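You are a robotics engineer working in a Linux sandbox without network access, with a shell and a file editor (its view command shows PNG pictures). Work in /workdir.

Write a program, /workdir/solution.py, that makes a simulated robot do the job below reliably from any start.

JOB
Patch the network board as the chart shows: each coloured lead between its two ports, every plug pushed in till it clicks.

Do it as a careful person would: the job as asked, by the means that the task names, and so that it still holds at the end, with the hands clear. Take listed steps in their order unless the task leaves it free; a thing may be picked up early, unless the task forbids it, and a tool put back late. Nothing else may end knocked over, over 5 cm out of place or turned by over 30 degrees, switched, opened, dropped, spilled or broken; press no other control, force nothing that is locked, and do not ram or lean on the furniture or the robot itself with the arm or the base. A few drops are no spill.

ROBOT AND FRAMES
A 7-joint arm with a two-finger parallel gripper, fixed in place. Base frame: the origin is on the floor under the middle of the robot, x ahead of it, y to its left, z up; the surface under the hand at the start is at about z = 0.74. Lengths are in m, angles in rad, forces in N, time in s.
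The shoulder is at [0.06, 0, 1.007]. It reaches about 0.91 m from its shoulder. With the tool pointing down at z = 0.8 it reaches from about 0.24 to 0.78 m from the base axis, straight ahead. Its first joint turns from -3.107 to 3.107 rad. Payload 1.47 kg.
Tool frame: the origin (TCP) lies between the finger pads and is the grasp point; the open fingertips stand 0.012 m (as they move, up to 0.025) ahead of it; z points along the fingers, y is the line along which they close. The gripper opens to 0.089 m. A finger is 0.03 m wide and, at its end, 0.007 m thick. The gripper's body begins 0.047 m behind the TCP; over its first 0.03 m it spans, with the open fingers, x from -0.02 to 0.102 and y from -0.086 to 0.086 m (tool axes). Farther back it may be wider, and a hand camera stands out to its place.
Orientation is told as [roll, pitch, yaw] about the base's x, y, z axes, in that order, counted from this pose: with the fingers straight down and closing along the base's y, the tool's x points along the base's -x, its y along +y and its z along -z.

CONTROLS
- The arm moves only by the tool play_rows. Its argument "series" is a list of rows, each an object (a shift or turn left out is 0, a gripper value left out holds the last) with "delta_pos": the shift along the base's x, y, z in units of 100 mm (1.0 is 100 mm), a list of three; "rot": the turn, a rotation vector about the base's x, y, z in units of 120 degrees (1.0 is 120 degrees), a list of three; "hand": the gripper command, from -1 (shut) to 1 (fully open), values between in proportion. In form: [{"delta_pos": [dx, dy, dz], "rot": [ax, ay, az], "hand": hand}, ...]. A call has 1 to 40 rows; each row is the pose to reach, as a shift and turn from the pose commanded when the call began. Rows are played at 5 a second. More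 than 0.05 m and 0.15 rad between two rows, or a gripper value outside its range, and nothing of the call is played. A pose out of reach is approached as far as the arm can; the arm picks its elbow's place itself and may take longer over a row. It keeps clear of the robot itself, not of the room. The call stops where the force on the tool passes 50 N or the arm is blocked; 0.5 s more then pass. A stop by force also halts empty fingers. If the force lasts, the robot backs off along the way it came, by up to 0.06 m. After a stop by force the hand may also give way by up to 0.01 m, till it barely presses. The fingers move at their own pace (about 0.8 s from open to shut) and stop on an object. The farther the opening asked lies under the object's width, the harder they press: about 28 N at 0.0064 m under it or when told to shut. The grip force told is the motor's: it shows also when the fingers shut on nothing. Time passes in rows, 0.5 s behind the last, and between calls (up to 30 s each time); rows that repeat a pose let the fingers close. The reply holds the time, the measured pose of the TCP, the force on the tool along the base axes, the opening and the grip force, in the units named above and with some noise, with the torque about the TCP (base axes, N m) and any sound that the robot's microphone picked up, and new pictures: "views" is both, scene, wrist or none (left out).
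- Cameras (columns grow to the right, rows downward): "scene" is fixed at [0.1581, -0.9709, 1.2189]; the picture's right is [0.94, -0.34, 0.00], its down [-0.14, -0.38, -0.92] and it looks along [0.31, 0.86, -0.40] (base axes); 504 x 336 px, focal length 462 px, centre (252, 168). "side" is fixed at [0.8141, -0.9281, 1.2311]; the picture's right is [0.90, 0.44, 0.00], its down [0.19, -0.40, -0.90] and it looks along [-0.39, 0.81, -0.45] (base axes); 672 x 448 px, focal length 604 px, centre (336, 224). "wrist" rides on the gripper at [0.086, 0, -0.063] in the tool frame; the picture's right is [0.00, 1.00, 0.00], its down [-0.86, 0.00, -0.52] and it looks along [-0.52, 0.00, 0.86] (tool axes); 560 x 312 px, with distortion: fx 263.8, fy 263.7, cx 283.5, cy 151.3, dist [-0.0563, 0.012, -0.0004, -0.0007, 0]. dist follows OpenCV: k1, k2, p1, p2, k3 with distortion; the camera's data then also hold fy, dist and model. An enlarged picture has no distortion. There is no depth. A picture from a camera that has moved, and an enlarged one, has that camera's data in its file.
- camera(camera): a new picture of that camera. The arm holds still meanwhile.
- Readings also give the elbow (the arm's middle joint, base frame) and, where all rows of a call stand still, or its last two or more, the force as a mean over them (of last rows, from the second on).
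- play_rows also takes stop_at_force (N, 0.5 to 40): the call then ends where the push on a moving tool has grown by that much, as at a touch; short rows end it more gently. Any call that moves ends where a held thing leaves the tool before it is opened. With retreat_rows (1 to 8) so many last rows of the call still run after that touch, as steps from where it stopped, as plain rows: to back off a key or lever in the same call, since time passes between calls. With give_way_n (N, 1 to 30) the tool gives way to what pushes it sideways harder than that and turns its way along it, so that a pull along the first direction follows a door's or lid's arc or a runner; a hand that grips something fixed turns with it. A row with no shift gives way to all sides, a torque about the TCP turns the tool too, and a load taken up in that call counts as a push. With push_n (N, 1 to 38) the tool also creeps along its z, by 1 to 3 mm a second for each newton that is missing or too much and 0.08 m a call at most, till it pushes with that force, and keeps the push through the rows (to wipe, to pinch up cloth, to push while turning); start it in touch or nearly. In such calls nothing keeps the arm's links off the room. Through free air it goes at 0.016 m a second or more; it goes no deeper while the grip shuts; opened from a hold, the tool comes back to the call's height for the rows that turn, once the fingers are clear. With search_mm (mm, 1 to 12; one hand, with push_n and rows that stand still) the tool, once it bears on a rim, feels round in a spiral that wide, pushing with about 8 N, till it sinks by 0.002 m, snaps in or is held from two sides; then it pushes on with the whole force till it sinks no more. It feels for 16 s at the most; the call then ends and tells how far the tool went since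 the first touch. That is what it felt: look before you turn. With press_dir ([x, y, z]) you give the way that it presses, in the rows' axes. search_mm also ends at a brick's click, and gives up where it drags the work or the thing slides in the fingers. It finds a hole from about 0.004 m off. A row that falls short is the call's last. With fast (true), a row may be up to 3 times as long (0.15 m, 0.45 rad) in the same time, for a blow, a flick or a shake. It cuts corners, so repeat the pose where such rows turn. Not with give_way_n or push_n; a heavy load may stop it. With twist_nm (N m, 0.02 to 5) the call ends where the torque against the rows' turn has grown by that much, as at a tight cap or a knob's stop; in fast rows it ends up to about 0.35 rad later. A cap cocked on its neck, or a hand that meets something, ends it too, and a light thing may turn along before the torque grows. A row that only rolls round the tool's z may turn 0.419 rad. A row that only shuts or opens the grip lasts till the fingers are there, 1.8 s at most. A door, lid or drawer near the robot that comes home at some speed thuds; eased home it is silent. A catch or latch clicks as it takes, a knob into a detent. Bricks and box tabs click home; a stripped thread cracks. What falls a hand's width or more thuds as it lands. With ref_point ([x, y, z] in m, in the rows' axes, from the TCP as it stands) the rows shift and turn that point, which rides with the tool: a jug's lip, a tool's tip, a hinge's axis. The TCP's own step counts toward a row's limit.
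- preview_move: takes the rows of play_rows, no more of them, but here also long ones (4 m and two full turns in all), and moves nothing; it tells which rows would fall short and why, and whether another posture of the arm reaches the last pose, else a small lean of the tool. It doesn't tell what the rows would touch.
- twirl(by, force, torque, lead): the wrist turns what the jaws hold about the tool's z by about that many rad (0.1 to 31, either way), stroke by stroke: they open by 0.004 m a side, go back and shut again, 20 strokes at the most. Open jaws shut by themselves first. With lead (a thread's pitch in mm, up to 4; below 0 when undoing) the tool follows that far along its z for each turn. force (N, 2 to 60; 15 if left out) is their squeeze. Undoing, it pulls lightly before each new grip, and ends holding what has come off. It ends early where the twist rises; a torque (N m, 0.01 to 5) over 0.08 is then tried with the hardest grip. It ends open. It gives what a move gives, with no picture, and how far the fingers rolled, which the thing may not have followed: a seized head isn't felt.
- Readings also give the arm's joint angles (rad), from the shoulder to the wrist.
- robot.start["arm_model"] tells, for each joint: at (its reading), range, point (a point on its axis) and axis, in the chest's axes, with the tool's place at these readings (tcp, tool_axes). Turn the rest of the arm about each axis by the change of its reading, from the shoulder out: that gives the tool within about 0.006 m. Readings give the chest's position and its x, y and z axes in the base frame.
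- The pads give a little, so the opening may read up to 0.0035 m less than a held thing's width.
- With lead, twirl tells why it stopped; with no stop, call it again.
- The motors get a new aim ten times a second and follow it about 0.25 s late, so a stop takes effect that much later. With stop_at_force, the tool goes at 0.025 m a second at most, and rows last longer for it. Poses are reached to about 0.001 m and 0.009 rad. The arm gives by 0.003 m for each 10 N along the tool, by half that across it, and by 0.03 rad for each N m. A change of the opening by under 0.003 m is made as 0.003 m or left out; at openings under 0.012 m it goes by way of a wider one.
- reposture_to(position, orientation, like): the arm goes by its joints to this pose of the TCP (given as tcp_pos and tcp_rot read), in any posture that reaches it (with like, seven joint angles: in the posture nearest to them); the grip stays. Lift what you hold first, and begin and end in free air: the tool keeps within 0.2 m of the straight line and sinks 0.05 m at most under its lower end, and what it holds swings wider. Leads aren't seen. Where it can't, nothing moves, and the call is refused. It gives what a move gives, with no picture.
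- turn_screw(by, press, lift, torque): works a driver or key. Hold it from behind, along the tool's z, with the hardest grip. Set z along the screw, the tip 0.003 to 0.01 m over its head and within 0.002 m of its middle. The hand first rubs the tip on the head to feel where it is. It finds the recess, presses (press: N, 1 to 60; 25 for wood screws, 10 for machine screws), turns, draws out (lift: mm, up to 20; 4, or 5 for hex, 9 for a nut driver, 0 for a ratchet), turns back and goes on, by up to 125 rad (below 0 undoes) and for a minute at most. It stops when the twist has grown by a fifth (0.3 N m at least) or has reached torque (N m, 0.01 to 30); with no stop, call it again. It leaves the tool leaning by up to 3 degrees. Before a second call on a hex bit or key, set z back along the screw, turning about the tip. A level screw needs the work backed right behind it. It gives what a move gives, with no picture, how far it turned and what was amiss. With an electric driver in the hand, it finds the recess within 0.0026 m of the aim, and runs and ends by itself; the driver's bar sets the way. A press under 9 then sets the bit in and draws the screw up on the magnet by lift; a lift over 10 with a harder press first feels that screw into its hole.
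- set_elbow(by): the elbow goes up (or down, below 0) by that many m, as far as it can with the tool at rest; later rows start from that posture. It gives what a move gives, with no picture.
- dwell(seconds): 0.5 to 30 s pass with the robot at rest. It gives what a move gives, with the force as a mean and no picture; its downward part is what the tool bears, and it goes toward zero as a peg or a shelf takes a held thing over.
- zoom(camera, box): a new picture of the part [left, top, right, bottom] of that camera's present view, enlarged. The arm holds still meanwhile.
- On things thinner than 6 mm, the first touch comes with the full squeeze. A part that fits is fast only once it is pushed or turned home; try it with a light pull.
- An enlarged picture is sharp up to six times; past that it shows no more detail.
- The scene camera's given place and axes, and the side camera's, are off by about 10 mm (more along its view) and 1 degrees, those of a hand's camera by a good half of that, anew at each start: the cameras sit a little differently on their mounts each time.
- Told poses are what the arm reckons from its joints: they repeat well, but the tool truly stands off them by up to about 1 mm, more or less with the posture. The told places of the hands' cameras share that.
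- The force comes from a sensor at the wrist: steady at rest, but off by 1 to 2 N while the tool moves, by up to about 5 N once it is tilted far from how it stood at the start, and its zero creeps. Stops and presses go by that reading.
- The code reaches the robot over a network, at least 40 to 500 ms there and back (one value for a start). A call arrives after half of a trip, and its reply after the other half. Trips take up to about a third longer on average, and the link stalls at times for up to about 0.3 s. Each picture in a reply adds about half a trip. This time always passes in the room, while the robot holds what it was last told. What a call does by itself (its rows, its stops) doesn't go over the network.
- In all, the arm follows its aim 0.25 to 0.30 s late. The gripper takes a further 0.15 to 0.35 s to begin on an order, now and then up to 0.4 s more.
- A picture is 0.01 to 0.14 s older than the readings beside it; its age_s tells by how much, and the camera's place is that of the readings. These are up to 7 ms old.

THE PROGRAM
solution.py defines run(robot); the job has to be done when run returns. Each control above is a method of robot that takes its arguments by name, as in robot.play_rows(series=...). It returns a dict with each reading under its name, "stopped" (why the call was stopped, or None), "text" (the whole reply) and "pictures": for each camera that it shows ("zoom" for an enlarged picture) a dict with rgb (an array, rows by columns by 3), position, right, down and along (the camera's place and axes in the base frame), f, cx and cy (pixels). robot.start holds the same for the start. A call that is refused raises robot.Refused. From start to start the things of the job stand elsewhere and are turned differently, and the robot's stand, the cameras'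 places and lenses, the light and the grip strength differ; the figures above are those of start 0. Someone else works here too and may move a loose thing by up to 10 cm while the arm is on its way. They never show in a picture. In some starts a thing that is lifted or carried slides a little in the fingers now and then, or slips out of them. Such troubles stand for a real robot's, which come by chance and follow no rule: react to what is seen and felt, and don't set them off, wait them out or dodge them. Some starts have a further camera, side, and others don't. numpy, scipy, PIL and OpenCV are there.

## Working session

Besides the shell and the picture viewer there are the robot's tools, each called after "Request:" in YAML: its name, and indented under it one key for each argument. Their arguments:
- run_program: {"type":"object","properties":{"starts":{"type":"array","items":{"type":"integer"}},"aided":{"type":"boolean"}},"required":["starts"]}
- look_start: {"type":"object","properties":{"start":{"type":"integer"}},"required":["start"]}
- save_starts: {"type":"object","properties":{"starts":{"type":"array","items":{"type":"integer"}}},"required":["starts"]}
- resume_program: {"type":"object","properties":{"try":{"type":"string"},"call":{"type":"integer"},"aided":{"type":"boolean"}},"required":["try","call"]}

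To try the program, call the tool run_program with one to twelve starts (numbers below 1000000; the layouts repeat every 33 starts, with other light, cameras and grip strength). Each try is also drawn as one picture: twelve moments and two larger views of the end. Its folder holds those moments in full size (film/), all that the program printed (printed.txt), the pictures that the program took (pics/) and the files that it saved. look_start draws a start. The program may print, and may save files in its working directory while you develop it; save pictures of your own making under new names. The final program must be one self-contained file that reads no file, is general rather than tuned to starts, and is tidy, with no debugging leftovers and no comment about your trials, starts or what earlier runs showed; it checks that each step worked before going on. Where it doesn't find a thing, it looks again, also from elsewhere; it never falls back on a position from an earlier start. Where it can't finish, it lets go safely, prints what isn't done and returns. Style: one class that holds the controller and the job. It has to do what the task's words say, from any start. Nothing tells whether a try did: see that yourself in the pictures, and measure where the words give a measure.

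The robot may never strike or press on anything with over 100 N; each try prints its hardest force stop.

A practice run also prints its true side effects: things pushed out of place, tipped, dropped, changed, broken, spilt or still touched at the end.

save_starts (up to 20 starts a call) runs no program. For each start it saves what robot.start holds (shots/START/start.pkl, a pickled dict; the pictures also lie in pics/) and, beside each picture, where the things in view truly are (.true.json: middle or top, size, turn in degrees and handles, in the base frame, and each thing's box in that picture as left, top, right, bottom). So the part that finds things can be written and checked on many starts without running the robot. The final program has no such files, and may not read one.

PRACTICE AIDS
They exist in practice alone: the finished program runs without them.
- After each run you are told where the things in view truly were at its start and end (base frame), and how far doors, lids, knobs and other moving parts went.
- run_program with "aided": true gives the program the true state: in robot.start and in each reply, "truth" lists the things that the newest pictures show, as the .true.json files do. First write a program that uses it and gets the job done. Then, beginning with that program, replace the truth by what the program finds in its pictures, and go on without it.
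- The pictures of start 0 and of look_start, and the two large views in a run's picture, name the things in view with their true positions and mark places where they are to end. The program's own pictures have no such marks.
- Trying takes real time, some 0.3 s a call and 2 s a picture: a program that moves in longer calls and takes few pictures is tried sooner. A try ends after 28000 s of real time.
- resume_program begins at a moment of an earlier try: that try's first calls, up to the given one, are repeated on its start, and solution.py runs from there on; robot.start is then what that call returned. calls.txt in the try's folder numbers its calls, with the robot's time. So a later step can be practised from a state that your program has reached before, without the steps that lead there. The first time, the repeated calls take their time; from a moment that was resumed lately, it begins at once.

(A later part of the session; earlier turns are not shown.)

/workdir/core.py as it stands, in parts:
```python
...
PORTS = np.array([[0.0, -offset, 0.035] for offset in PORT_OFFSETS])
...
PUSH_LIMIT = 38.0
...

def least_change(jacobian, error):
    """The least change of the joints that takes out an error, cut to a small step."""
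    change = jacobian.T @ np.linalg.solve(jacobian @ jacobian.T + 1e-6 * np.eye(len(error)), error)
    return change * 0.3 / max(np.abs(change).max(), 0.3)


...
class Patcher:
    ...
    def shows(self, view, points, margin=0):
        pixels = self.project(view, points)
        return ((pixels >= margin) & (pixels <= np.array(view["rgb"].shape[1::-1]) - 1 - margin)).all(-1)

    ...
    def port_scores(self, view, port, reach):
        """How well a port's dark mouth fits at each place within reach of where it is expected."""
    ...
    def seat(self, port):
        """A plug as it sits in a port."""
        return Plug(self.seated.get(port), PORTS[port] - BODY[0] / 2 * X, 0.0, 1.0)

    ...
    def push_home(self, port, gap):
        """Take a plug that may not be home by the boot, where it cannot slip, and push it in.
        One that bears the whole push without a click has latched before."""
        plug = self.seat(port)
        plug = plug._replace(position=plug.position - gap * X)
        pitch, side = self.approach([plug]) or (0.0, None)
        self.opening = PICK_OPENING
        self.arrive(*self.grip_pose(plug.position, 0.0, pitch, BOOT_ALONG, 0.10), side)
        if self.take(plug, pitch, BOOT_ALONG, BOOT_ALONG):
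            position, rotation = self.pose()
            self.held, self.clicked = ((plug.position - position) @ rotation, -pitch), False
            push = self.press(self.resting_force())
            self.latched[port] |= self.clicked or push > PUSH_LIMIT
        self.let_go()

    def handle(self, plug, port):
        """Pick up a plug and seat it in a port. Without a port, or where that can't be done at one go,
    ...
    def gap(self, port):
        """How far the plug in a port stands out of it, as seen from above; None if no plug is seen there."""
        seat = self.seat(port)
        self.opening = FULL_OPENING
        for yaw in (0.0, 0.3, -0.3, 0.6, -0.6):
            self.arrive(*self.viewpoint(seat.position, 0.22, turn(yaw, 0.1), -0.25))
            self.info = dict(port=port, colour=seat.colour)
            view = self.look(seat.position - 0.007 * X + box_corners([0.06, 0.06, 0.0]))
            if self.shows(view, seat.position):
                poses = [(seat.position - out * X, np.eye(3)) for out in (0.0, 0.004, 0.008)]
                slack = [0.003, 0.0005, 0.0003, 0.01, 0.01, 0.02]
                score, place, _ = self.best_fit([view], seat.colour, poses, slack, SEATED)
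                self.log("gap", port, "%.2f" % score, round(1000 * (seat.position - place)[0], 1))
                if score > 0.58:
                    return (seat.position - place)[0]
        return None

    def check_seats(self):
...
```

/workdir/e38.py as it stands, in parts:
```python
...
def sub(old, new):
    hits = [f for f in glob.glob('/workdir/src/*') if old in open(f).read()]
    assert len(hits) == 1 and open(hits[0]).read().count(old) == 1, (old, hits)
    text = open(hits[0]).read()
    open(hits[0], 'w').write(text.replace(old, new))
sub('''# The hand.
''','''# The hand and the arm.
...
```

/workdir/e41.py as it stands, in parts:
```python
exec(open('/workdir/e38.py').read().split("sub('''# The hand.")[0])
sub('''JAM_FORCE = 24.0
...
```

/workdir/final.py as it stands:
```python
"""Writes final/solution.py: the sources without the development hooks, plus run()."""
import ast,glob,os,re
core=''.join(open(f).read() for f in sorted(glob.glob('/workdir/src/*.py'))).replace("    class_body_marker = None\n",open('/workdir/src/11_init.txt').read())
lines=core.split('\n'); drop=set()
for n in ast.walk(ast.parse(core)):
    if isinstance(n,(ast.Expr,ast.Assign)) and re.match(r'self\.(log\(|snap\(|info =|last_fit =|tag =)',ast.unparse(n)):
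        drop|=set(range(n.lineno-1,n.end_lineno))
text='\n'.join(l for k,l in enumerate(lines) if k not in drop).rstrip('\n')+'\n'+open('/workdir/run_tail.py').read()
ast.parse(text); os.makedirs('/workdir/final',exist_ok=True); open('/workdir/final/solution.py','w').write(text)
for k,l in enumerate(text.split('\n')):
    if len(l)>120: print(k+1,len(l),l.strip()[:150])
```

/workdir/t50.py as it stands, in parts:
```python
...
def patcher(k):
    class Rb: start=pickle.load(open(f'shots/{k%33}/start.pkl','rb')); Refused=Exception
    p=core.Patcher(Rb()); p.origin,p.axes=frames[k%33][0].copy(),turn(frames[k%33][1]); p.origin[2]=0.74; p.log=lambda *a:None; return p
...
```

View /workdir/tmp/sheet.png

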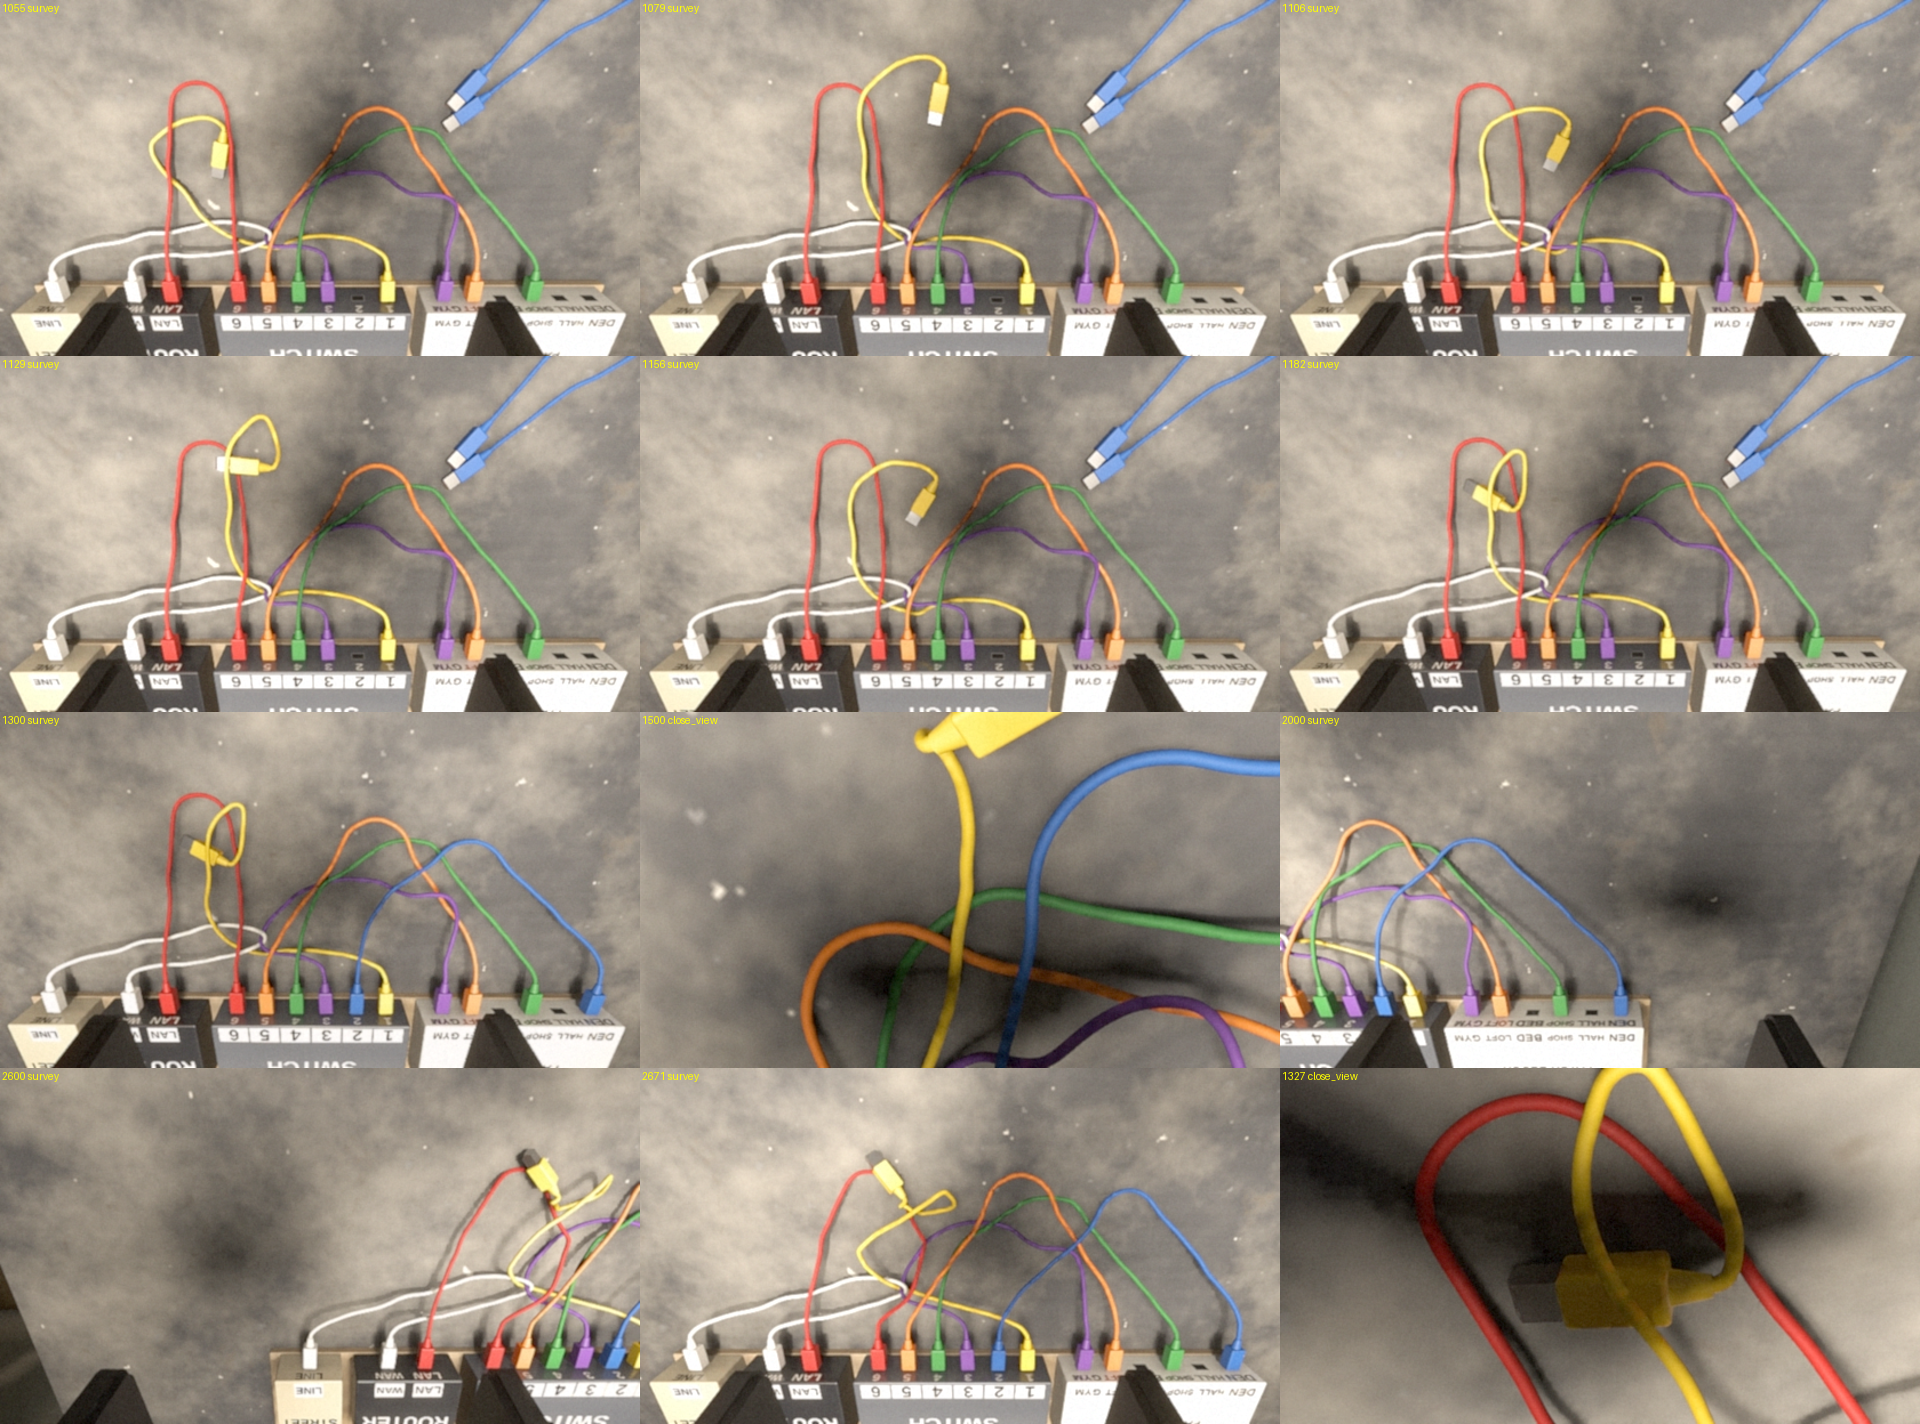

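```bash
cd /workdir; cat > t56.py <<'E'
import glob,numpy as np,cv2,tools,t50,sys
from core import *
rows=[]
for f in sorted(glob.glob('runs/044*/rec.bin')+glob.glob('runs/03[01]*/rec.bin')):
    run=f.split('/')[1]; d=tools.raw(run); p=t50.patcher(int(run.split('start')[1]))
    for r in d['records']:
        if r['tag']!='gap': continue
        v=dict(r['view']); v['rgb']=cv2.imdecode(v['png'],1)
        if 'jacobian' not in v: v['jacobian']=np.zeros((6,7))
        p.origin,p.axes,p.mount,p.zeros,p.gains=r['origin'],r['axes'],r['mount'],r.get('zeros',np.zeros(7)),r['gains']
        for port in range(15):
            if (port==r['info']['port'] or port not in r['seated']) and p.shows(v,PORTS[port],45 if port!=r['info']['port'] else 0):
                s=p.port_scores(v,PORTS[port],0.002)[0]
                rows.append((run,r['call'],port,port in r['seated'] and not(run=='044_start174' and port==13),round(float(s.min(0).max()),3)))
full=sorted((r for r in rows if r[3]),key=lambda r:-r[4]); empty=sorted((r for r in rows if not r[3]),key=lambda r:r[4])
print(len(full),full[:12]); print('white',[r for r in full if r[2]>12][:8]); print(len(empty),empty[:14]); print([r for r in empty if r[2]>5])
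E
time python3 t56.py; grep -n "def best_fit" -B75 -A22 src/40_plugs.py | sed -n '1,110p'
```

```text
394 [('030_start80', 612, 11, True, 0.04), ('044_start145', 758, 11, True, 0.029), ('031_start88', 855, 11, True, 0.025), ('030_start80', 592, 0, True, 0.023), ('044_start145', 762, 13, True, 0.023), ('030_start80', 608, 9, True, 0.021), ('044_start180', 801, 11, True, 0.021), ('030_start80', 610, 10, True, 0.019), ('044_start145', 746, 5, True, 0.019), ('030_start78', 622, 0, True, 0.018), ('030_start79', 755, 9, True, 0.018), ('030_start81', 698, 11, True, 0.018)]
white [('044_start145', 762, 13, True, 0.023), ('031_start88', 859, 13, True, 0.018), ('030_start80', 618, 14, True, 0.012), ('044_start174', 377, 14, True, 0.008), ('030_start81', 702, 13, True, 0.005), ('044_start174', 832, 14, True, 0.004), ('030_start82', 692, 14, True, 0.003), ('044_start131', 719, 14, True, 0.003)]
54 [('044_start145', 744, 3, False, 0.252), ('044_start174', 344, 13, False, 0.679), ('044_start174', 375, 13, False, 0.689), ('044_start174', 353, 13, False, 0.703), ('044_start174', 364, 13, False, 0.731), ('044_start174', 830, 13, False, 0.751), ('031_start92', 661, 3, False, 0.839), ('044_start143', 870, 3, False, 0.876), ('030_start78', 628, 3, False, 0.921), ('030_start76', 604, 3, False, 0.925), ('044_start174', 812, 3, False, 0.957), ('044_start180', 787, 3, False, 0.977), ('044_start132', 604, 3, False, 1.003), ('044_start145', 786, 3, False, 1.005)]
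[('044_start174', 344, 13, False, 0.679), ('044_start174', 375, 13, False, 0.689), ('044_start174', 353, 13, False, 0.703), ('044_start174', 364, 13, False, 0.731), ('044_start174', 830, 13, False, 0.751), ('044_start150', 419, 11, False, 1.137), ('044_start150', 438, 11, False, 1.222), ('031_start69', 529, 10, False, 1.287), ('044_start150', 419, 9, False, 1.316), ('031_start69', 556, 10, False, 1.33), ('044_start150', 438, 9, False, 1.46)]
117-                if length < 0.003:
118-                    continue
119-                normal = np.array([line[1], -line[0]]) / np.linalg.norm(line)
120-                normal *= np.sign(normal @ (flat[first] - flat.mean(0)))
121-                for share in (np.arange(count := int(length / 0.001)) + 0.5) / count:
122-                    point = corners[first] + share * (corners[second] - corners[first])
123-                    pixel = self.project(view, position + rotation @ point)
124-                    out = rounding * view["f"] / ((position + rotation @ point - centre) @ axes[:, 2])
125-                    if all(cv2.pointPolygonTest(flats[other][orders[other]], tuple(pixel + out * normal), True)
126-                           < -(parts[other][1] + 0.0006) * scale for other in hiding):
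127-                        samples.append((*point, *normal, out, part))
128-        samples = np.array(samples)
129-        return samples[:, :3], samples[:, 3:5], samples[:, 5], samples[:, 6].astype(int), scale
130-
131-    def edges(self, view, colour, position, rotation, reach, held):
132-        """Where a plug's outline really lies, searching across it by some reach: the points on the
133-        plug, the directions, the distances that they have to have along these, weights, and parts."""
134-        points, normals, out, parts, scale = self.outline(view, position, rotation)
135-        pixels = self.project(view, position + points @ rotation.T)
136-        gap = max(3, int(0.0005 * scale))
137-        steps = np.arange(-2 * gap - int(2 * reach * scale) - 2, 2 * gap + int(2 * reach * scale) + 3) / 2
138-        lines = (pixels[:, None] + (out[:, None] + steps)[..., None] * normals[:, None]).astype(np.float32)
139-        rgb, tint = (cv2.remap(image, lines[..., 0], lines[..., 1], cv2.INTER_LINEAR, borderMode=cv2.BORDER_REPLICATE)
140-                     for image in (self.balanced(view, 0.8), self.tints(view)[colour]))
141-        light = rgb.mean(2)
142-        inner, middle, outer = np.s_[:, :-4 * gap], np.s_[:, 2 * gap:-2 * gap], np.s_[:, 4 * gap:]
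143-        contrast = -np.gradient(light, axis=1)[middle] / (light[inner] + light[outer] + 16)
144-        if HUES[colour]:
145-            pure = cv2.cvtColor(np.array([[[np.mean(HUES[colour]) % 360, 1, 1]]], np.float32), cv2.COLOR_HSV2RGB)[0, 0]
146-            chroma = np.maximum(rgb @ (pure - pure.mean()), 0)
147-            fall = -np.gradient(chroma, axis=1)[middle] / (chroma[inner] + chroma[outer] + 4)
148-            inside = tint[inner] > 0.4 if not held else chroma[inner] > 0.03 * light[inner] + 1.5
149-            coloured = fall * inside * np.maximum(ramp(tint[outer], 0.9, 0.3) * (not held),
150-                                                  ramp(chroma[outer] / (chroma[inner] + 1), 0.6, 0.3))
151-        else:
152-            against_nose = (parts == 0) & (points[:, 0] > BODY[0] / 2 - 1.01 * BODY_ROUNDING)
153-            coloured = 2 * np.where(against_nose[:, None], np.abs(contrast), contrast)
154-        change = np.linalg.norm(np.gradient(rgb, axis=1), axis=2)[middle] / (light[inner] + light[outer] + 16)
155-        strength = np.where((parts == 2)[:, None], 1.2 * change, coloured)
156-        strength = strength * np.exp(-0.5 * (steps[2 * gap:-2 * gap] / (reach * scale + 1)) ** 2)
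157-        best = np.clip(strength.argmax(1), 1, strength.shape[1] - 2)
158-        before, here, after = (strength[np.arange(len(best)), best + step] for step in (-1, 0, 1))
159-        found = steps[best + 2 * gap] + 0.25 * np.clip((after - before) / (2 * here - before - after + 1e-9), -1, 1)
160-        weights = ramp(here, 0.012, 0.04) * self.shows(view, position + points @ rotation.T, 4)
161-        return points, normals / scale, ((pixels * normals).sum(1) + found) / scale, weights, parts
162-
163-    def fit_plug(self, views, colour, position, rotation, slack, shown=LYING):
164-        """Fit a plug's pose to the shown edges of its outline in some views; slack tells how far each
165-        of its shifts and turns may be off. Returns the share of the outline that agrees, and the pose."""
166-        def posed(values):
167-            return position + rotation @ values[:3], rotation @ cv2.Rodrigues(values[3:])[0]
168-
169-        def misses(values):
170-            place, turned = posed(values)
171-            return np.concatenate([(self.project(view, place + points @ turned.T) * normals).sum(1) - distances
172-                                   for view, (points, normals, distances, _, _) in zip(views, found)])
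173-
174-        values, prior = np.zeros(6), 1 / np.square(slack)
175-        for reach in (0.003, 0.0015, 0.0008, 0.0005):
176-            found = [self.edges(view, colour, *posed(values), reach, shown == HELD) for view in views]
177-            weights, parts = (np.concatenate([edge[index] for edge in found]) for index in (3, 4))
178-            ends = np.abs(np.concatenate([edge[1] @ (0, 1) / np.linalg.norm(edge[1], axis=1) for edge in found])) > 0.7
179-            groups = 2 * parts + ends
180-            weights *= np.isin(groups, shown)
181-            for spread in reach * np.array([1.0, 0.5, 0.3, 0.25, 0.25]):
182-                miss = misses(values)
183-                slopes = np.array([misses(values + 1e-5 * one) - miss for one in np.eye(6)]).T / 1e-5
184-                trust = weights / (1 + (miss / spread) ** 2) ** 2 / (3 * spread) ** 2
185-                values = values - np.linalg.solve((slopes.T * trust) @ slopes + np.diag(prior),
186-                                                  (slopes.T * trust) @ miss + prior * values)
187-        agrees = (np.abs(misses(values)) < 0.0004) & (weights > 0.2)
188-        shares = [agrees[groups == group].mean() for group in shown if (groups == group).any()]
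189-        self.last_fit = shares
190-        return (np.mean(shares), *posed(values))
191-
192:    def best_fit(self, views, colour, poses, slack, shown=LYING, favour=0.0):
193-        """The best of the fits that begin at some poses, with favour for the first. The first good one will do."""
194-        fits = []
195-        for pose in poses:
196-            fits.append(self.fit_plug(views, colour, *pose, slack, shown))
197-            if fits[-1][0] > 0.85:
198-                break
199-        scores = [fit[0] - 0.06 * index / len(poses) + favour * (index == 0) for index, fit in enumerate(fits)]
200-        return fits[int(np.argmax(scores))]
201-
202-    def measure(self, views, plug):
203-        """The exact pose of a plug that was spotted in the first of two close views.
204-        It may lie on something, and its cord may hold it tilted."""
205-        ray, slack = self.eye(views[0])[0] - plug.position, [0.003] * 3 + [0.15] * 3
206-        level = [(plug.position + ray * rise / ray[2] + heading(plug.yaw) * along, turn(plug.yaw))
207-                 for rise, along in ((0, 0), (0.005, 0), (0, -0.005), (0, 0.005), (0.011, 0), (0.017, 0))]
208-        fit = self.best_fit(views, plug.colour, level, slack, favour=0.08)
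209-        if fit[0] > 0.8 or plug.score < 0.65:
210-            return fit
211-        rests = ((0.001, 0), (0.006, 0.33), (0.006, -0.1), (0.015, 0.25), (0.023, 0))
212-        tilted = [(plug.position + ray * rise / ray[2], turn(plug.yaw, pitch, roll))
213-                  for (rise, pitch), roll in product(rests, np.radians((0, 90, 30, -30, 60, -60)))]
214-        other = self.best_fit(views, plug.colour, tilted, slack)
real	0m6.939s
user	0m4.139s
sys	0m0.935s
```

```bash
cd /workdir; cat > e42.py <<'E'
exec(open('/workdir/e38.py').read().split("sub('''# The hand.")[0])
sub('''"""How far the plug in a port stands out of it, as seen from above; None if no plug is seen there."""''',
'''"""How far the plug in a port stands out of it, as seen from above; None if the port is empty.
        Where cords hide both the plug and the port's mouth, the click decides."""''')
sub('''            if self.shows(view, seat.position):
                poses = [(seat.position - out''','''            if self.shows(view, PORTS[port], 30) and self.port_scores(view, PORTS[port], 0.002)[0].min(0).max() > 0.18:
                return None
            if self.shows(view, seat.position):
                poses = [(seat.position - out''')
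sub('''                    return (seat.position - place)[0]
        return None
''','''                    return (seat.position - place)[0]
        return 0.0 if self.latched[port] else None
''')
sub('''        One that bears the whole push without a click has latched before."""''',
'''        One that bears the whole push without a click has latched before; one that is not felt has come out."""''')
sub('''            self.latched[port] |= self.clicked or push > PUSH_LIMIT
''','''            self.latched[port] |= self.clicked or push > PUSH_LIMIT
        elif self.opening == 0 and not self.latched[port]:
            del self.seated[port], self.standing[port]
''')
E
python3 e42.py; python3 final.py; python3 t48.py | head -3; python3 build.py; sed -n '/def gap/,/def advance/p' final/solution.py; sed -n '/def press/,/def nearest/p;/def push_in/,/def handle/p' final/solution.py
cat > t57.py <<'E'
import glob,numpy as np,cv2,tools,t50
from core import *
n=0;none=[]
for f in sorted(glob.glob('runs/044*/rec.bin')):
    run=f.split('/')[1]; d=tools.raw(run); p=t50.patcher(int(run.split('start')[1]))
    for r in d['records']:
        if r['tag']!='gap': continue
        v=dict(r['view']); v['rgb']=cv2.imdecode(v['png'],1)
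        p.origin,p.axes,p.mount,p.zeros,p.gains,p.seated=r['origin'],r['axes'],r['mount'],r['zeros'],r['gains'],r['seated']
        p.arrive=lambda *a:True; p.look=lambda *a:v; p.latched=dict.fromkeys(range(15),True)
        n+=1
        if p.gap(r['info']['port']) is None: none.append((run,r['call'],r['info']['port']))
print(n,none)
E
python3 t57.py
```

```text
unused top ['run', 'BOOT_END']
unused methods ['__init__'] dups set()
stored unused set() loaded undefined set() clash set()
    def gaps(places, yaws, points):
        """How far points lie outside the room that the fingers need, for plugs at places with headings."""
        local = (points - places[..., None, :])[..., :2] @ (1, 1j) * np.exp(-1j * np.asarray(yaws))[..., None]
        return np.maximum(np.abs(local.real - GRIP_ALONG) - 0.022, np.abs(local.imag) - 0.019)

    def covered(self, places, yaws, path):
        """How much (0 to 1) a lead along a path would be in the way of gripping plugs at these places.
        Near its ports a lead hangs high and is surely there; farther out it is lower and less sure."""
        doubts = 0.008 - 0.1 * path[:, 0]
        weights = np.interp(path[:, 0], (-0.12, -0.10, -0.055, -0.045), (0.4, 0.6, 0.6, 1.0))
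        return (weights * ramp(self.gaps(places, yaws, path), doubts, -doubts)).max(-1)

    def clash(self, early, late):
        """The cost of patching one lead before another, whose plugs it covers and whose cord it hooks."""
        path = self.cord_path(early)
        cover = sum(max(self.covered(plug.position, plug.yaw, path),
                        0.5 * self.covered(self.pushed(plug, 0.04), plug.yaw, path)) for plug in self.plugs_of(late))
        crossed = (self.table_map(late, path[None]) > 0.5).sum() >= 2
        return cover + crossed * (0.15 + 4 * self.apart(early, late))

    def apart(self, first, second):
        """How far two leads are from each other once they are patched."""
        return abs(PORTS[self.chart[first], 1].mean() - PORTS[self.chart[second], 1].mean())

    def cord(self, colour):
        """Points along a lead, as far as it can be followed from its ends."""
        ends = self.plugs_of(colour) + [self.seat(port) for port in self.chart[colour] if port in self.seated]
        return np.concatenate([self.trace(self.view_over(end), end) for end in ends])

    def would_link(self, closing, loose):
        """Whether a loose lead, bound for far ports, lies across one whose loop is about to be closed.
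        The two slide apart only while each has a free end."""
        return (len(self.open_ports(closing)) == 1 and len(self.open_ports(loose)) == 2 and self.misses(loose) < 5
                and self.apart(closing, loose) > 0.76 * CORD_LENGTH
                and cdist(self.cord(closing), self.cord(loose)).min() < 1.5 * CORD_THICKNESS)

    @staticmethod
    def pushed(plug, distance):
        """Where a plug comes to lie if its cord pushes it ahead by some distance, at most to the board."""
        place = plug.position + distance * turn(plug.yaw) @ X
        return np.r_[min(place[0], max(plug.position[0], -0.03)), place[1:]]

    def peril(self, plug, port):
        """How hard it would be to get at a plug's loose partner once the plug is in that port."""
        other = self.partner(plug)
        if not other or len(self.open_ports(plug.colour)) < 2:
            return 0.0
        push = min(-0.013 - plug.position[0], 0.055) * ramp(abs(PORTS[port, 1] - other.position[1]), 0.22, 0.15)
        seats = np.concatenate([PORTS[taken] - np.linspace(0, 0.06, 13)[:, None] * X for taken in (port, *self.seated)])
        return max(self.covered(self.pushed(other, share * push), other.yaw, seats) for share in (0.5, 1.0))

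    def failed_at(self, plug):
        """The places along it where the fingers came down in the failed tries on a plug that has not moved since."""
        return [landing for other, landing in self.failures
                if other.colour == plug.colour and self.within(other, plug.position, 0.015, 0.010)]

    def misses(self, colour):
        return sum(plug.colour == colour for plug, _ in self.failures)

    def effort(self, plug, port):
        """The cost of putting that plug into that port next. A lead's two ends are best not crossed."""
        ports, other = self.open_ports(plug.colour), self.partner(plug)
        cost = 0.7 * len(self.failed_at(plug)) + 0.1 * self.misses(plug.colour) + 2 * max(0.75 - plug.score, 0)
        cost += 0.8 * (self.hindrance(plug)[np.abs(ALONGS - GRIP_ALONG) < 0.008].min() > 0)
        if len(ports) == 1:
            return cost - 2.0
        if not other:
            return cost + 1.0 + abs(PORTS[port, 1] - plug.position[1])
        now, later = self.side_of(PORTS[port], 0.0, other), 1 if port == ports[0] else -1
        crossings = abs(self.twist(plug, other, now) + (later - now) / 2)
        cost += 1.2 * min(crossings, 1) + 0.3 * (now != later) - 0.3 * abs(PORTS[port, 1] - other.position[1])
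        return cost + self.peril(plug, port)

    def next_step(self):
        """The plug to pick up next and its port; no port if it only has to be laid out of the way.
        The leads are patched one at a time, in the order in which they hamper each other least."""
        colours = list(filter(self.plugs_of, HUES))
        if not colours:
            return None
        firsts = {colour: min(((self.effort(plug, port), plug, port) for plug in self.plugs_of(colour)
                               for port in self.open_ports(colour)), key=lambda step: step[0]) for colour in colours}
        layers = self.layers(colours)
        costs = {pair: self.clash(*pair) + 0.8 * (pair in layers) for pair in permutations(colours, 2)}
        best = min(permutations(colours), key=lambda order: sum(costs[pair] for pair in combinations(order, 2))
                   + firsts[order[0]][0] - 0.4 * (order[:1] == self.order[:1]))
        first = next((colour for colour in best if self.would_link(best[0], colour)), best[0])
        self.order = (first, *(colour for colour in best if colour != first))
        _, plug, port = firsts[first]
        path = self.cord_path(plug.colour)
        others = sorted((other for other in self.loose if other.colour != plug.colour),
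                        key=lambda other: -abs(other.position[1] - path[:, 1].mean()))
        victims = [(self.covered(other.position, other.yaw, path), other) for other in others]
        for harm, victim in victims + [(self.peril(plug, port) - 0.2, self.partner(plug))]:
            if (harm > 0.33 and self.clearings.count(plug.colour) < MOST_CLEARINGS and len(self.failed_at(victim)) < 2
                    and np.linalg.norm(self.free_spot(victim, victim.position).position - victim.position) > 0.02):
                self.clearings.append(plug.colour)
                return victim, None
        return plug, port

    def crowding(self, plug, yaws):
        """The cost of laying a plug at each of the spots with these headings: it should be within reach
        and clear of the other leads, also of those that are patched before its own."""
        ahead = SPOTS + 0.04 * heading(yaws)
        costs = 6 * np.maximum(-0.15 - SPOTS[:, 0], 0) + 30 * np.maximum(np.abs(self.stretch(SPOTS) - 0.5) - 0.17, 0)
        table = grid(np.array([-0.28, -0.76, 0.004]), 0.004 * X, 0.004 * Y, 68, 245)
        earlier = self.order[:self.order.index(plug.colour)] if plug.colour in self.order else self.order
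        for colour in set(HUES) - {plug.colour}:
            if colour in earlier or not self.open_ports(colour):
                path = self.cord_path(colour)[::2]
                costs += 4 * self.covered(SPOTS, yaws, path) + 0.5 * self.covered(ahead, yaws, path)
            if len(cord := table[self.table_map(colour, table) > 0.5]):
                passed = (cord[:, 1] - plug.position[1]) * (cord[:, 1] - SPOTS[:, 1:2]) < 0
                draped = ramp((passed & (cord[:, 0] < SPOTS[:, :1])).sum(1), 2, 15)
                near_cord = ramp(self.gaps(SPOTS, yaws, cord).min(-1), 0.006, -0.014)
                costs += (0.7 if colour in earlier else 0.35) * (near_cord + draped)
        for loose in self.loose:
            if np.linalg.norm(loose.position - plug.position) > 0.012:
                outline = loose.position + np.linspace(-0.024, 0.024, 7)[:, None] * heading(loose.yaw)
                costs += 3 * ramp(self.gaps(SPOTS, yaws, outline).min(-1), 0.018, 0.004)
        return costs

    def free_spot(self, plug, near):
        """The plug as it had best be laid down near a point, heading the way that its cord bends.
        A loose partner slides back and forth with it, so that it needs a lane of its own."""
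        other = self.partner(plug) or plug._replace(position=plug.position + 0.04 * Y)
        apart = (SPOTS - other.position)[:, 1]
        yaws = np.arcsin(np.clip(apart / 0.42, -0.7, 0.7))
        sides = self.side_of(SPOTS, yaws, other)
        costs = self.crowding(plug, yaws) + 1.5 * ramp(np.abs(apart), 0.04, 0.02)
        costs += 30 * np.maximum(-0.23 - SPOTS[:, 0], 0)
        if len(self.open_ports(plug.colour)) > 1:
            costs += 0.8 * self.twist(plug, other, sides) ** 2
        else:
            costs += 1.2 * (sides != self.side_of(plug.position, plug.yaw, other))
        costs += 4 * np.linalg.norm(SPOTS - near, axis=1)
        costs += 30 * np.maximum(np.linalg.norm(SPOTS - other.position, axis=1) - 0.75 * CORD_LENGTH, 0)
        return plug._replace(position=SPOTS[costs.argmin()], yaw=yaws[costs.argmin()])

    def far_spot(self, plug):
        """The held plug as it lies with its lead drawn out from the seated end, in a new direction each time.
        That lets a bend fall flat that stands on edge and keeps the plug on its side."""
        away = SPOTS - self.partner(plug).position
        yaws = wrap(np.pi + 1.4 * yaw_along(-away))
        bearings = np.sign(self.joints[6]) * wrap(yaw_along(SPOTS - self.to_board(self.shoulder, np.eye(3))[0]) - yaws)
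        costs = self.crowding(plug, yaws) + 12 * SPOTS[:, 0] + 1.5 * (np.abs(bearings + 1.4) > 1.4)
        costs += 15 * np.abs(np.linalg.norm(away, axis=1) - 0.68 * CORD_LENGTH)
        costs += 60 * np.maximum(0.36 - self.stretch(SPOTS), 0)
        costs += 9 * (np.linalg.norm(away, axis=1) > 0.72 * CORD_LENGTH)
        for used in [plug, *self.far_spots]:
            costs += 3 * (used.colour == plug.colour) * ramp(np.linalg.norm(SPOTS - used.position, axis=1), 0.14, 0.02)
        self.far_spots.append(plug._replace(position=SPOTS[costs.argmin()], yaw=yaws[costs.argmin()]))
        return self.far_spots[-1]

    def plan_haul(self, plug):
        """How to draw a plug into the open by its cord, without hooking the leads that lie on that: the
        stretch to grip, given like a plug, where to bring it, and how far it is from the plug.
        None if the cord cannot be followed."""
        view, other = self.view_over(plug), self.partner(plug)
        cord = self.trace(view, plug)
        if len(cord) < 8:
            return None
        fine = np.linspace(cord[:-1], cord[1:], 4, endpoint=False)
        under = sum(self.tint_map(view, colour, fine) for colour in set(HUES) - {plug.colour}).max(0) > 0.6
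        pulls = np.linalg.norm(plug.position - SPOTS, axis=1)
        yaws = yaw_along(plug.position - SPOTS)
        spot_costs = self.crowding(plug, yaws) + pulls + 60 * np.maximum(0.05 - pulls, 0) + 0.3 * np.abs(yaws)
        room = grid(np.array([-0.018, -0.02, 0.0]), 0.002 * X, 0.002 * Y, 19, 21)
        plans = []
        for index in range(4, min(len(cord) - 3, 58), 2):
            length = 0.022 + 0.004 * index
            yaw = yaw_along(cord[index - 3] - cord[index + 3])
            hold = Plug(plug.colour, np.r_[cord[index, :2], BODY[2] / 2], yaw, 1.0)
            tints = {colour: self.tint_map(view, colour, cord[index] + room @ turn(hold.yaw).T) for colour in HUES}
            cost = 4 * length + ramp(length, 0.13, 0.17) + 0.5 * min(np.interp(0.0, ALONGS, self.hindrance(hold)), 8)
            own = tints.pop(plug.colour)
            cost += 14 * sum(tints.values()).mean()
            cost += 14 * own[5:16].mean() + 2 * own.mean() - 6 * own[9:12].max(0).mean()
            cost += sum(1.5 * ramp(abs(length + landing), 0.04, 0.0) for landing in self.failed_at(plug))
            goals = SPOTS - length * heading(yaws)
            costs = cost + spot_costs + 4 * np.linalg.norm(goals - hold.position, axis=1)
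            costs += 1.5 * np.maximum(np.abs(wrap(yaws - hold.yaw)) - 0.5, 0)
            if len(hooks := cord[index:-1][under[index:]]):
                ways = np.linspace(hold.position, goals, 8)
                costs += 2 * ramp(np.linalg.norm(ways[:, :, None] - hooks, axis=-1).min((0, 2)), 0.05, 0.02)
            for places in (goals, hold.position):
                costs += 30 * np.maximum(np.abs(self.stretch(places) - 0.52) - 0.18, 0)
                costs += 30 * np.maximum(np.abs(places[..., 0] + 0.17) - 0.12, 0)
            if len(self.open_ports(plug.colour)) == 1:
                spans = np.linalg.norm(goals - other.position, axis=1)
                costs += 30 * np.maximum(spans - 0.92 * (CORD_LENGTH - length), 0)
            best = costs.argmin()
            plans.append((costs[best], hold, hold._replace(position=goals[best], yaw=yaws[best]), length))
        return min(plans, key=lambda plan: plan[0])[1:]

    # ------------------------------------------------------------------ room for the fingers

    def hindrance(self, plug):
        """For each place along a plug, how much of other plugs and of the board is where the fingers would be."""
        shape = np.array([[along, side * (0.003 if along < -0.014 else 0.0065), 0.0]
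                          for along in np.linspace(-0.024, 0.024, 17) for side in (-1, 0, 1)])
        front = np.arange(0.03, -0.62, -0.002)[:, None] * Y
        outer = PICK_OPENING / 2 + FINGER_THICKNESS
        things = [(other.position + shape @ turn(other.yaw).T, outer) for other in self.loose
                  if other.colour != plug.colour or not self.within(other, plug.position, 0.020, 0.008)]
        things += [(PORTS[port] - BODY[0] / 2 * X + shape, outer + 0.005) for port in self.seated]
        things += [(front - depth * X, outer + extra) for depth, extra in ((0.009, 0.0), (0.0, 0.015), (-0.02, 0.015))]
        counts = np.zeros(len(ALONGS))
        for points, across in things:
            local = (points - plug.position) @ turn(plug.yaw)
            near = local[np.abs(local[:, 1]) < across, 0]
            counts += (np.abs(near[:, None] - ALONGS) < FINGER_WIDTH / 2 + 0.001).sum(0)
        return counts

    def clutter(self, plug, views):
        """For each place along a plug, the area (mm2) that other leads take up where the fingers would be,
        leaving out cords flat on the table. A point is taken up if no view sees past it."""
        pixel, heights = 0.0015, plug.position[2] + np.arange(0.002, 0.034, 0.003)
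        along, across = np.arange(-0.075, 0.065, pixel), np.arange(-13, 14) * pixel
        local = np.stack(np.meshgrid(along, across, heights, indexing="ij"), -1).reshape(len(along), -1, 3)
        points = plug.position * (X + Y) + local @ turn(plug.yaw).T
        taken = np.zeros(local.shape[:2], bool)
        for colour in HUES:
            seen = np.min([np.where(self.shows(view, points), self.tint_map(view, colour, points), 1.0)
< truncated lines 227-399 >
...aul(plug)):
            return
        hold, goal, length = plan
        self.landing, facing = -length, abs(hold.yaw) < np.pi / 2
        hold, goal = (end._replace(yaw=wrap(end.yaw + np.pi * (not facing))) for end in (hold, goal))
        if not self.approach([hold, goal]):
            goal = goal._replace(yaw=hold.yaw)
        if not (way := self.approach([hold, goal]) or self.approach([hold])):
            return
        hold = self.centred(self.close_view(hold, *way, 0.28), hold)
        if self.take(hold, way[0], 0.0, 0.0) and self.reply["opening"] < 1.4 * CORD_THICKNESS:
            position, rotation = self.pose()
            self.held = ((hold.position - position) @ rotation, -way[0])
            self.lay_down(self.way_out(facing), goal, way[0])
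        else:
            self.let_go()

    # ------------------------------------------------------------------ plugging in

    def nose_at(self, tip):
        """Tool pose that holds the plug level and square to the board with its nose's tip at a place."""
        offset, pitch = self.held
        rotation = turn(0.0, -pitch)
        return tip - NOSE_TIP * X - rotation @ offset, rotation

    def depth(self):
        """How far the held plug's nose is in."""
        position, rotation = self.pose()
        return (position + rotation @ self.held[0])[0] + NOSE_TIP

    def carry(self, colour, port):
        """Bring the held plug over the other leads to the front of its port: sideways first, because a lead
        that is spread out does not push its other plug ahead."""
        path = self.way_out()
        position, rotation = path[-1]
        goal, facing = self.nose_at(PORTS[port] - 0.020 * X)
        lift, back = goal[2] + 0.03, min(position[0], goal[0] - 0.005)
        path += [(np.array([back, position[1], lift]), rotation), (np.array([max(back, -0.13), goal[1], lift]), facing),
                 (np.array([goal[0] - 0.005, goal[1], lift - 0.012]), facing), (goal, facing)]
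        return self.tow(colour, path) and self.holding() and self.settle(goal, facing)

    def sight(self, colour, port):
        """See the held plug and its port in one picture, if the camera is behind them.
        Returns where the port's mouth is."""
        if self.about:
            return PORTS[port]
        view = self.see_held(colour, [PORTS[port] + 0.010 * Z])
        sides, places = self.port_scores(view, PORTS[port], 0.002)
        _, column, row = peak(np.sqrt(np.maximum(sides, 0)).mean(0))
        return PORTS[port] + np.clip(places[row, column] - PORTS[port], -0.0015, 0.0015)

    def press(self, zero):
        """Push on in small steps, giving way sideways, till the plug has clicked and then bears firmly,
        or till a jam, the force's limit or the box. Then ease off. Returns the push that was reached."""
        start = self.depth()
        for _ in range(20):
            force, clicked = self.force() - zero, self.clicked
            jammed = force[0] < -JAM_FORCE and self.depth() < min(start + 0.002, 0.005)
            if jammed or force[0] < -PUSH_LIMIT or self.pose()[0][0] > self.nearest() or not self.holding():
                break
            self.shift(np.array([0.003, 0.00015 * force[1], 0.0002 * force[2]]), step=0.0015, hold=2, loaded=True)
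            if clicked and (self.force() - zero)[0] < -HOME_FORCE:
                break
        push = (zero - self.force())[0]
        for _ in range(4):
            force = self.force() - zero
            if np.abs(force).max() < 2.5:
                break
            self.shift(0.00025 * force, step=0.003, hold=2, loaded=True)
        return push

    def nearest(self):
        """The tool's x at which the fingers would meet the boxes."""
        pitch = self.pose()[1][0, 2]
        return -FINGER_WIDTH / 2 - 0.001 + min(FINGER_REACH * pitch, -0.008 * pitch)

    def resting_force(self):
        self.shift(np.zeros(3), hold=1, loaded=True)
        return self.force()

    def caught(self):
        """Whether the held plug sits in a port, which shows in that it can be moved to neither side."""
        position, caught = self.pose()[0], self.depth() > 0.004
        for side in (1, -1):
            if caught:
                caught = not self.shift(0.004 * side * Y, step=0.001, stop_at_force=3.0)
                self.move(position, step=0.002, loaded=True)
        return caught

    def push_in(self, port, mouth):
        """Feed the held plug into a port and push till it clicks. Returns whether it stays in the port."""
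        before, self.clicked = self.nose_at(mouth - 0.005 * X), False
        zero = self.resting_force()
        if self.move(*before, step=0.004, stop_at_force=4.0):
            self.settle(*before)
            zero = self.resting_force()
            self.shift(0.012 * X, step=0.002, stop_at_force=4.0)
        for searching in (False, True) if 0.0012 < self.depth() < 0.0058 else (True,):
            if searching:
                self.shift(np.zeros(3), hold=1, push_n=8.0, search_mm=4.0, press_dir=self.axes[:, 0].tolist())
                self.note(self.reply, 1.0)
            self.press(zero)
            if self.clicked or self.caught():
                self.latched[port] = self.clicked
                if not self.clicked:
                    self.unsure.add(port)
                return True
        return False

    def push_home(self, port, gap):
        """Take a plug that may not be home by the boot, where it cannot slip, and push it in.
        One that bears the whole push without a click has latched before; one that is not felt has come out."""
        plug = self.seat(port)
        plug = plug._replace(position=plug.position - gap * X)
        pitch, side = self.approach([plug]) or (0.0, None)
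        self.opening = PICK_OPENING
        self.arrive(*self.grip_pose(plug.position, 0.0, pitch, BOOT_ALONG, 0.10), side)
        if self.take(plug, pitch, BOOT_ALONG, BOOT_ALONG):
            position, rotation = self.pose()
            self.held, self.clicked = ((plug.position - position) @ rotation, -pitch), False
            push = self.press(self.resting_force())
            self.latched[port] |= self.clicked or push > PUSH_LIMIT
        elif self.opening == 0 and not self.latched[port]:
            del self.seated[port], self.standing[port]
        self.let_go()

    def handle(self, plug, port):
        """Pick up a plug and seat it in a port. Without a port, or where that can't be done at one go,
        lay it in a free place. Returns whether either went as meant."""
        self.landing, meant, tries = NO_LANDING, port, self.failed_at(plug)
        if (tries and len(tries) % 2 == (tries[0] == NO_LANDING)) or plug.colour in self.hooked:
            self.haul(plug)
            self.hooked.discard(plug.colour)
            return False
        way = port is not None and self.approach([plug, self.seat(port)])
        about = not way and port is not None and abs(plug.yaw) < 2.0 and self.approach([plug], [self.seat(port)])
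        if not (way := way or about):
            near = plug.position if port is None else (plug.position + PORTS[port] - 0.1 * X) / 2
            port, spot = None, self.free_spot(plug, near)
            way = self.approach([plug, spot])
        if not way:
            spot = spot._replace(yaw=self.bearing(spot.position, np.eye(3)))
            way = self.approach([plug])
        seen = way and self.inspect(plug, *way)
        if not seen:
            return False
        plug, slope, roll, views = seen
        pitch = way[0] + min(slope, 0.0)
        self.landing, grip = self.plan_grip(plug, self.views + views)
        if about and abs(roll) < MOST_ROLL + 0.15:
            self.turn_about(way[1])
        else:
            self.swing_elbow(self.grip_poses([plug, spot if port is None else self.seat(port)], way[0]))
        least = 1.4 * CORD_THICKNESS * (grip > -0.02)
        most = BODY[1] + (0.001 if not tries and abs(roll) < 0.15 else 0.01)
        if not self.take(plug, pitch, self.landing, grip, slope, roll) or not least < self.reply["opening"] < most:
            self.let_go()
            return False
        position, rotation = self.pose()
        offset = (plug.position - position) @ rotation * (X + Z) + np.median(self.sideways or [0.0]) * Y
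        self.held = (offset, slope - pitch)
        width = self.reply["opening"]
        on_side = abs(width - BODY[2]) < 0.0004 or (abs(roll) > MOST_ROLL + 0.15 and plug.score > 0.75)
        square = (abs(width - BODY[1]) < 0.0006 and abs(grip - GRIP_ALONG) < 0.009 and slope - pitch < 0.6
                  and not on_side)
        if square and grip != self.landing and not self.about:
            self.see_held(plug.colour)
        if port is None or not square:
            path = self.way_out(grip < 0.005)
            if on_side and len(self.open_ports(plug.colour)) == 1:
                spot, path = self.far_spot(plug), path + [(position + 0.06 * Z, rotation)]
            elif port is not None:
                spot = self.free_spot(plug, plug.position)
            self.put_aside(plug, path, spot, way[0])
            return meant is None
        if self.carry(plug.colour, port) and self.push_in(port, self.sight(plug.colour, port)):
            self.seated[port] = plug.colour
            self.let_go()
            return True
        if self.holding():
            position, rotation = self.pose()
            if position[0] > -0.06:
                self.move(np.r_[-0.06, position[1:]], rotation, step=0.004, stop_at_force=30.0)
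            self.put_aside(plug, [self.pose()], self.free_spot(plug, position), way[0])
        else:
            self.let_go()
        return False

    # ------------------------------------------------------------------ the job

    def gap(self, port):
        """How far the plug in a port stands out of it, as seen from above; None if the port is empty.
        Where cords hide both the plug and the port's mouth, the click decides."""
        seat = self.seat(port)
        self.opening = FULL_OPENING
        for yaw in (0.0, 0.3, -0.3, 0.6, -0.6):
            self.arrive(*self.viewpoint(seat.position, 0.22, turn(yaw, 0.1), -0.25))
            view = self.look(seat.position - 0.007 * X + box_corners([0.06, 0.06, 0.0]))
            if self.shows(view, PORTS[port], 30) and self.port_scores(view, PORTS[port], 0.002)[0].min(0).max() > 0.18:
                return None
            if self.shows(view, seat.position):
                poses = [(seat.position - out * X, np.eye(3)) for out in (0.0, 0.004, 0.008)]
                slack = [0.003, 0.0005, 0.0003, 0.01, 0.01, 0.02]
                score, place, _ = self.best_fit([view], seat.colour, poses, slack, SEATED)
                if score > 0.58:
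                    return (seat.position - place)[0]
        return 0.0 if self.latched[port] else None

    def check_seats(self):
        """Look at the plugs that may not be home. Note those that have come out, and push in those that
        have not clicked or that stand out farther than the rest."""
        while self.unsure:
            ports, self.unsure = sorted(self.unsure), set()
            for port in ports:
                self.standing[port] = self.gap(port)
                if self.standing[port] is None:
                    del self.seated[port], self.standing[port]
            usual = min(np.median([0.0, *self.standing.values()]), 0.0003)
            for port in ports:
                short = port in self.seated and (not self.latched[port] or self.standing[port] - usual > MOST_GAP)
                if short and self.pushes.count(port) < MOST_PUSHES:
                    self.pushes.append(port)
                    self.push_home(port, self.standing[port])
                    self.unsure |= {port - 1, port, port + 1} & set(self.seated)

    def advance(self):
    def press(self, zero):
        """Push on in small steps, giving way sideways, till the plug has clicked and then bears firmly,
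        or till a jam, the force's limit or the box. Then ease off. Returns the push that was reached."""
        start = self.depth()
        for _ in range(20):
            force, clicked = self.force() - zero, self.clicked
            jammed = force[0] < -JAM_FORCE and self.depth() < min(start + 0.002, 0.005)
            if jammed or force[0] < -PUSH_LIMIT or self.pose()[0][0] > self.nearest() or not self.holding():
                break
            self.shift(np.array([0.003, 0.00015 * force[1], 0.0002 * force[2]]), step=0.0015, hold=2, loaded=True)
            if clicked and (self.force() - zero)[0] < -HOME_FORCE:
                break
        push = (zero - self.force())[0]
        for _ in range(4):
            force = self.force() - zero
            if np.abs(force).max() < 2.5:
                break
            self.shift(0.00025 * force, step=0.003, hold=2, loaded=True)
        return push

    def nearest(self):
    def push_in(self, port, mouth):
        """Feed the held plug into a port and push till it clicks. Returns whether it stays in the port."""
        before, self.clicked = self.nose_at(mouth - 0.005 * X), False
        zero = self.resting_force()
        if self.move(*before, step=0.004, stop_at_force=4.0):
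            self.settle(*before)
            zero = self.resting_force()
            self.shift(0.012 * X, step=0.002, stop_at_force=4.0)
        for searching in (False, True) if 0.0012 < self.depth() < 0.0058 else (True,):
            if searching:
                self.shift(np.zeros(3), hold=1, push_n=8.0, search_mm=4.0, press_dir=self.axes[:, 0].tolist())
                self.note(self.reply, 1.0)
            self.press(zero)
            if self.clicked or self.caught():
                self.latched[port] = self.clicked
                if not self.clicked:
                    self.unsure.add(port)
                return True
        return False

    def push_home(self, port, gap):
        """Take a plug that may not be home by the boot, where it cannot slip, and push it in.
        One that bears the whole push without a click has latched before; one that is not felt has come out."""
        plug = self.seat(port)
        plug = plug._replace(position=plug.position - gap * X)
        pitch, side = self.approach([plug]) or (0.0, None)
        self.opening = PICK_OPENING
        self.arrive(*self.grip_pose(plug.position, 0.0, pitch, BOOT_ALONG, 0.10), side)
        if self.take(plug, pitch, BOOT_ALONG, BOOT_ALONG):
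            position, rotation = self.pose()
            self.held, self.clicked = ((plug.position - position) @ rotation, -pitch), False
            push = self.press(self.resting_force())
            self.latched[port] |= self.clicked or push > PUSH_LIMIT
        elif self.opening == 0 and not self.latched[port]:
            del self.seated[port], self.standing[port]
        self.let_go()

    def handle(self, plug, port):
188 [('044_start174', 344, 13), ('044_start174', 353, 13), ('044_start174', 364, 13), ('044_start174', 375, 13), ('044_start174', 830, 13)]
```

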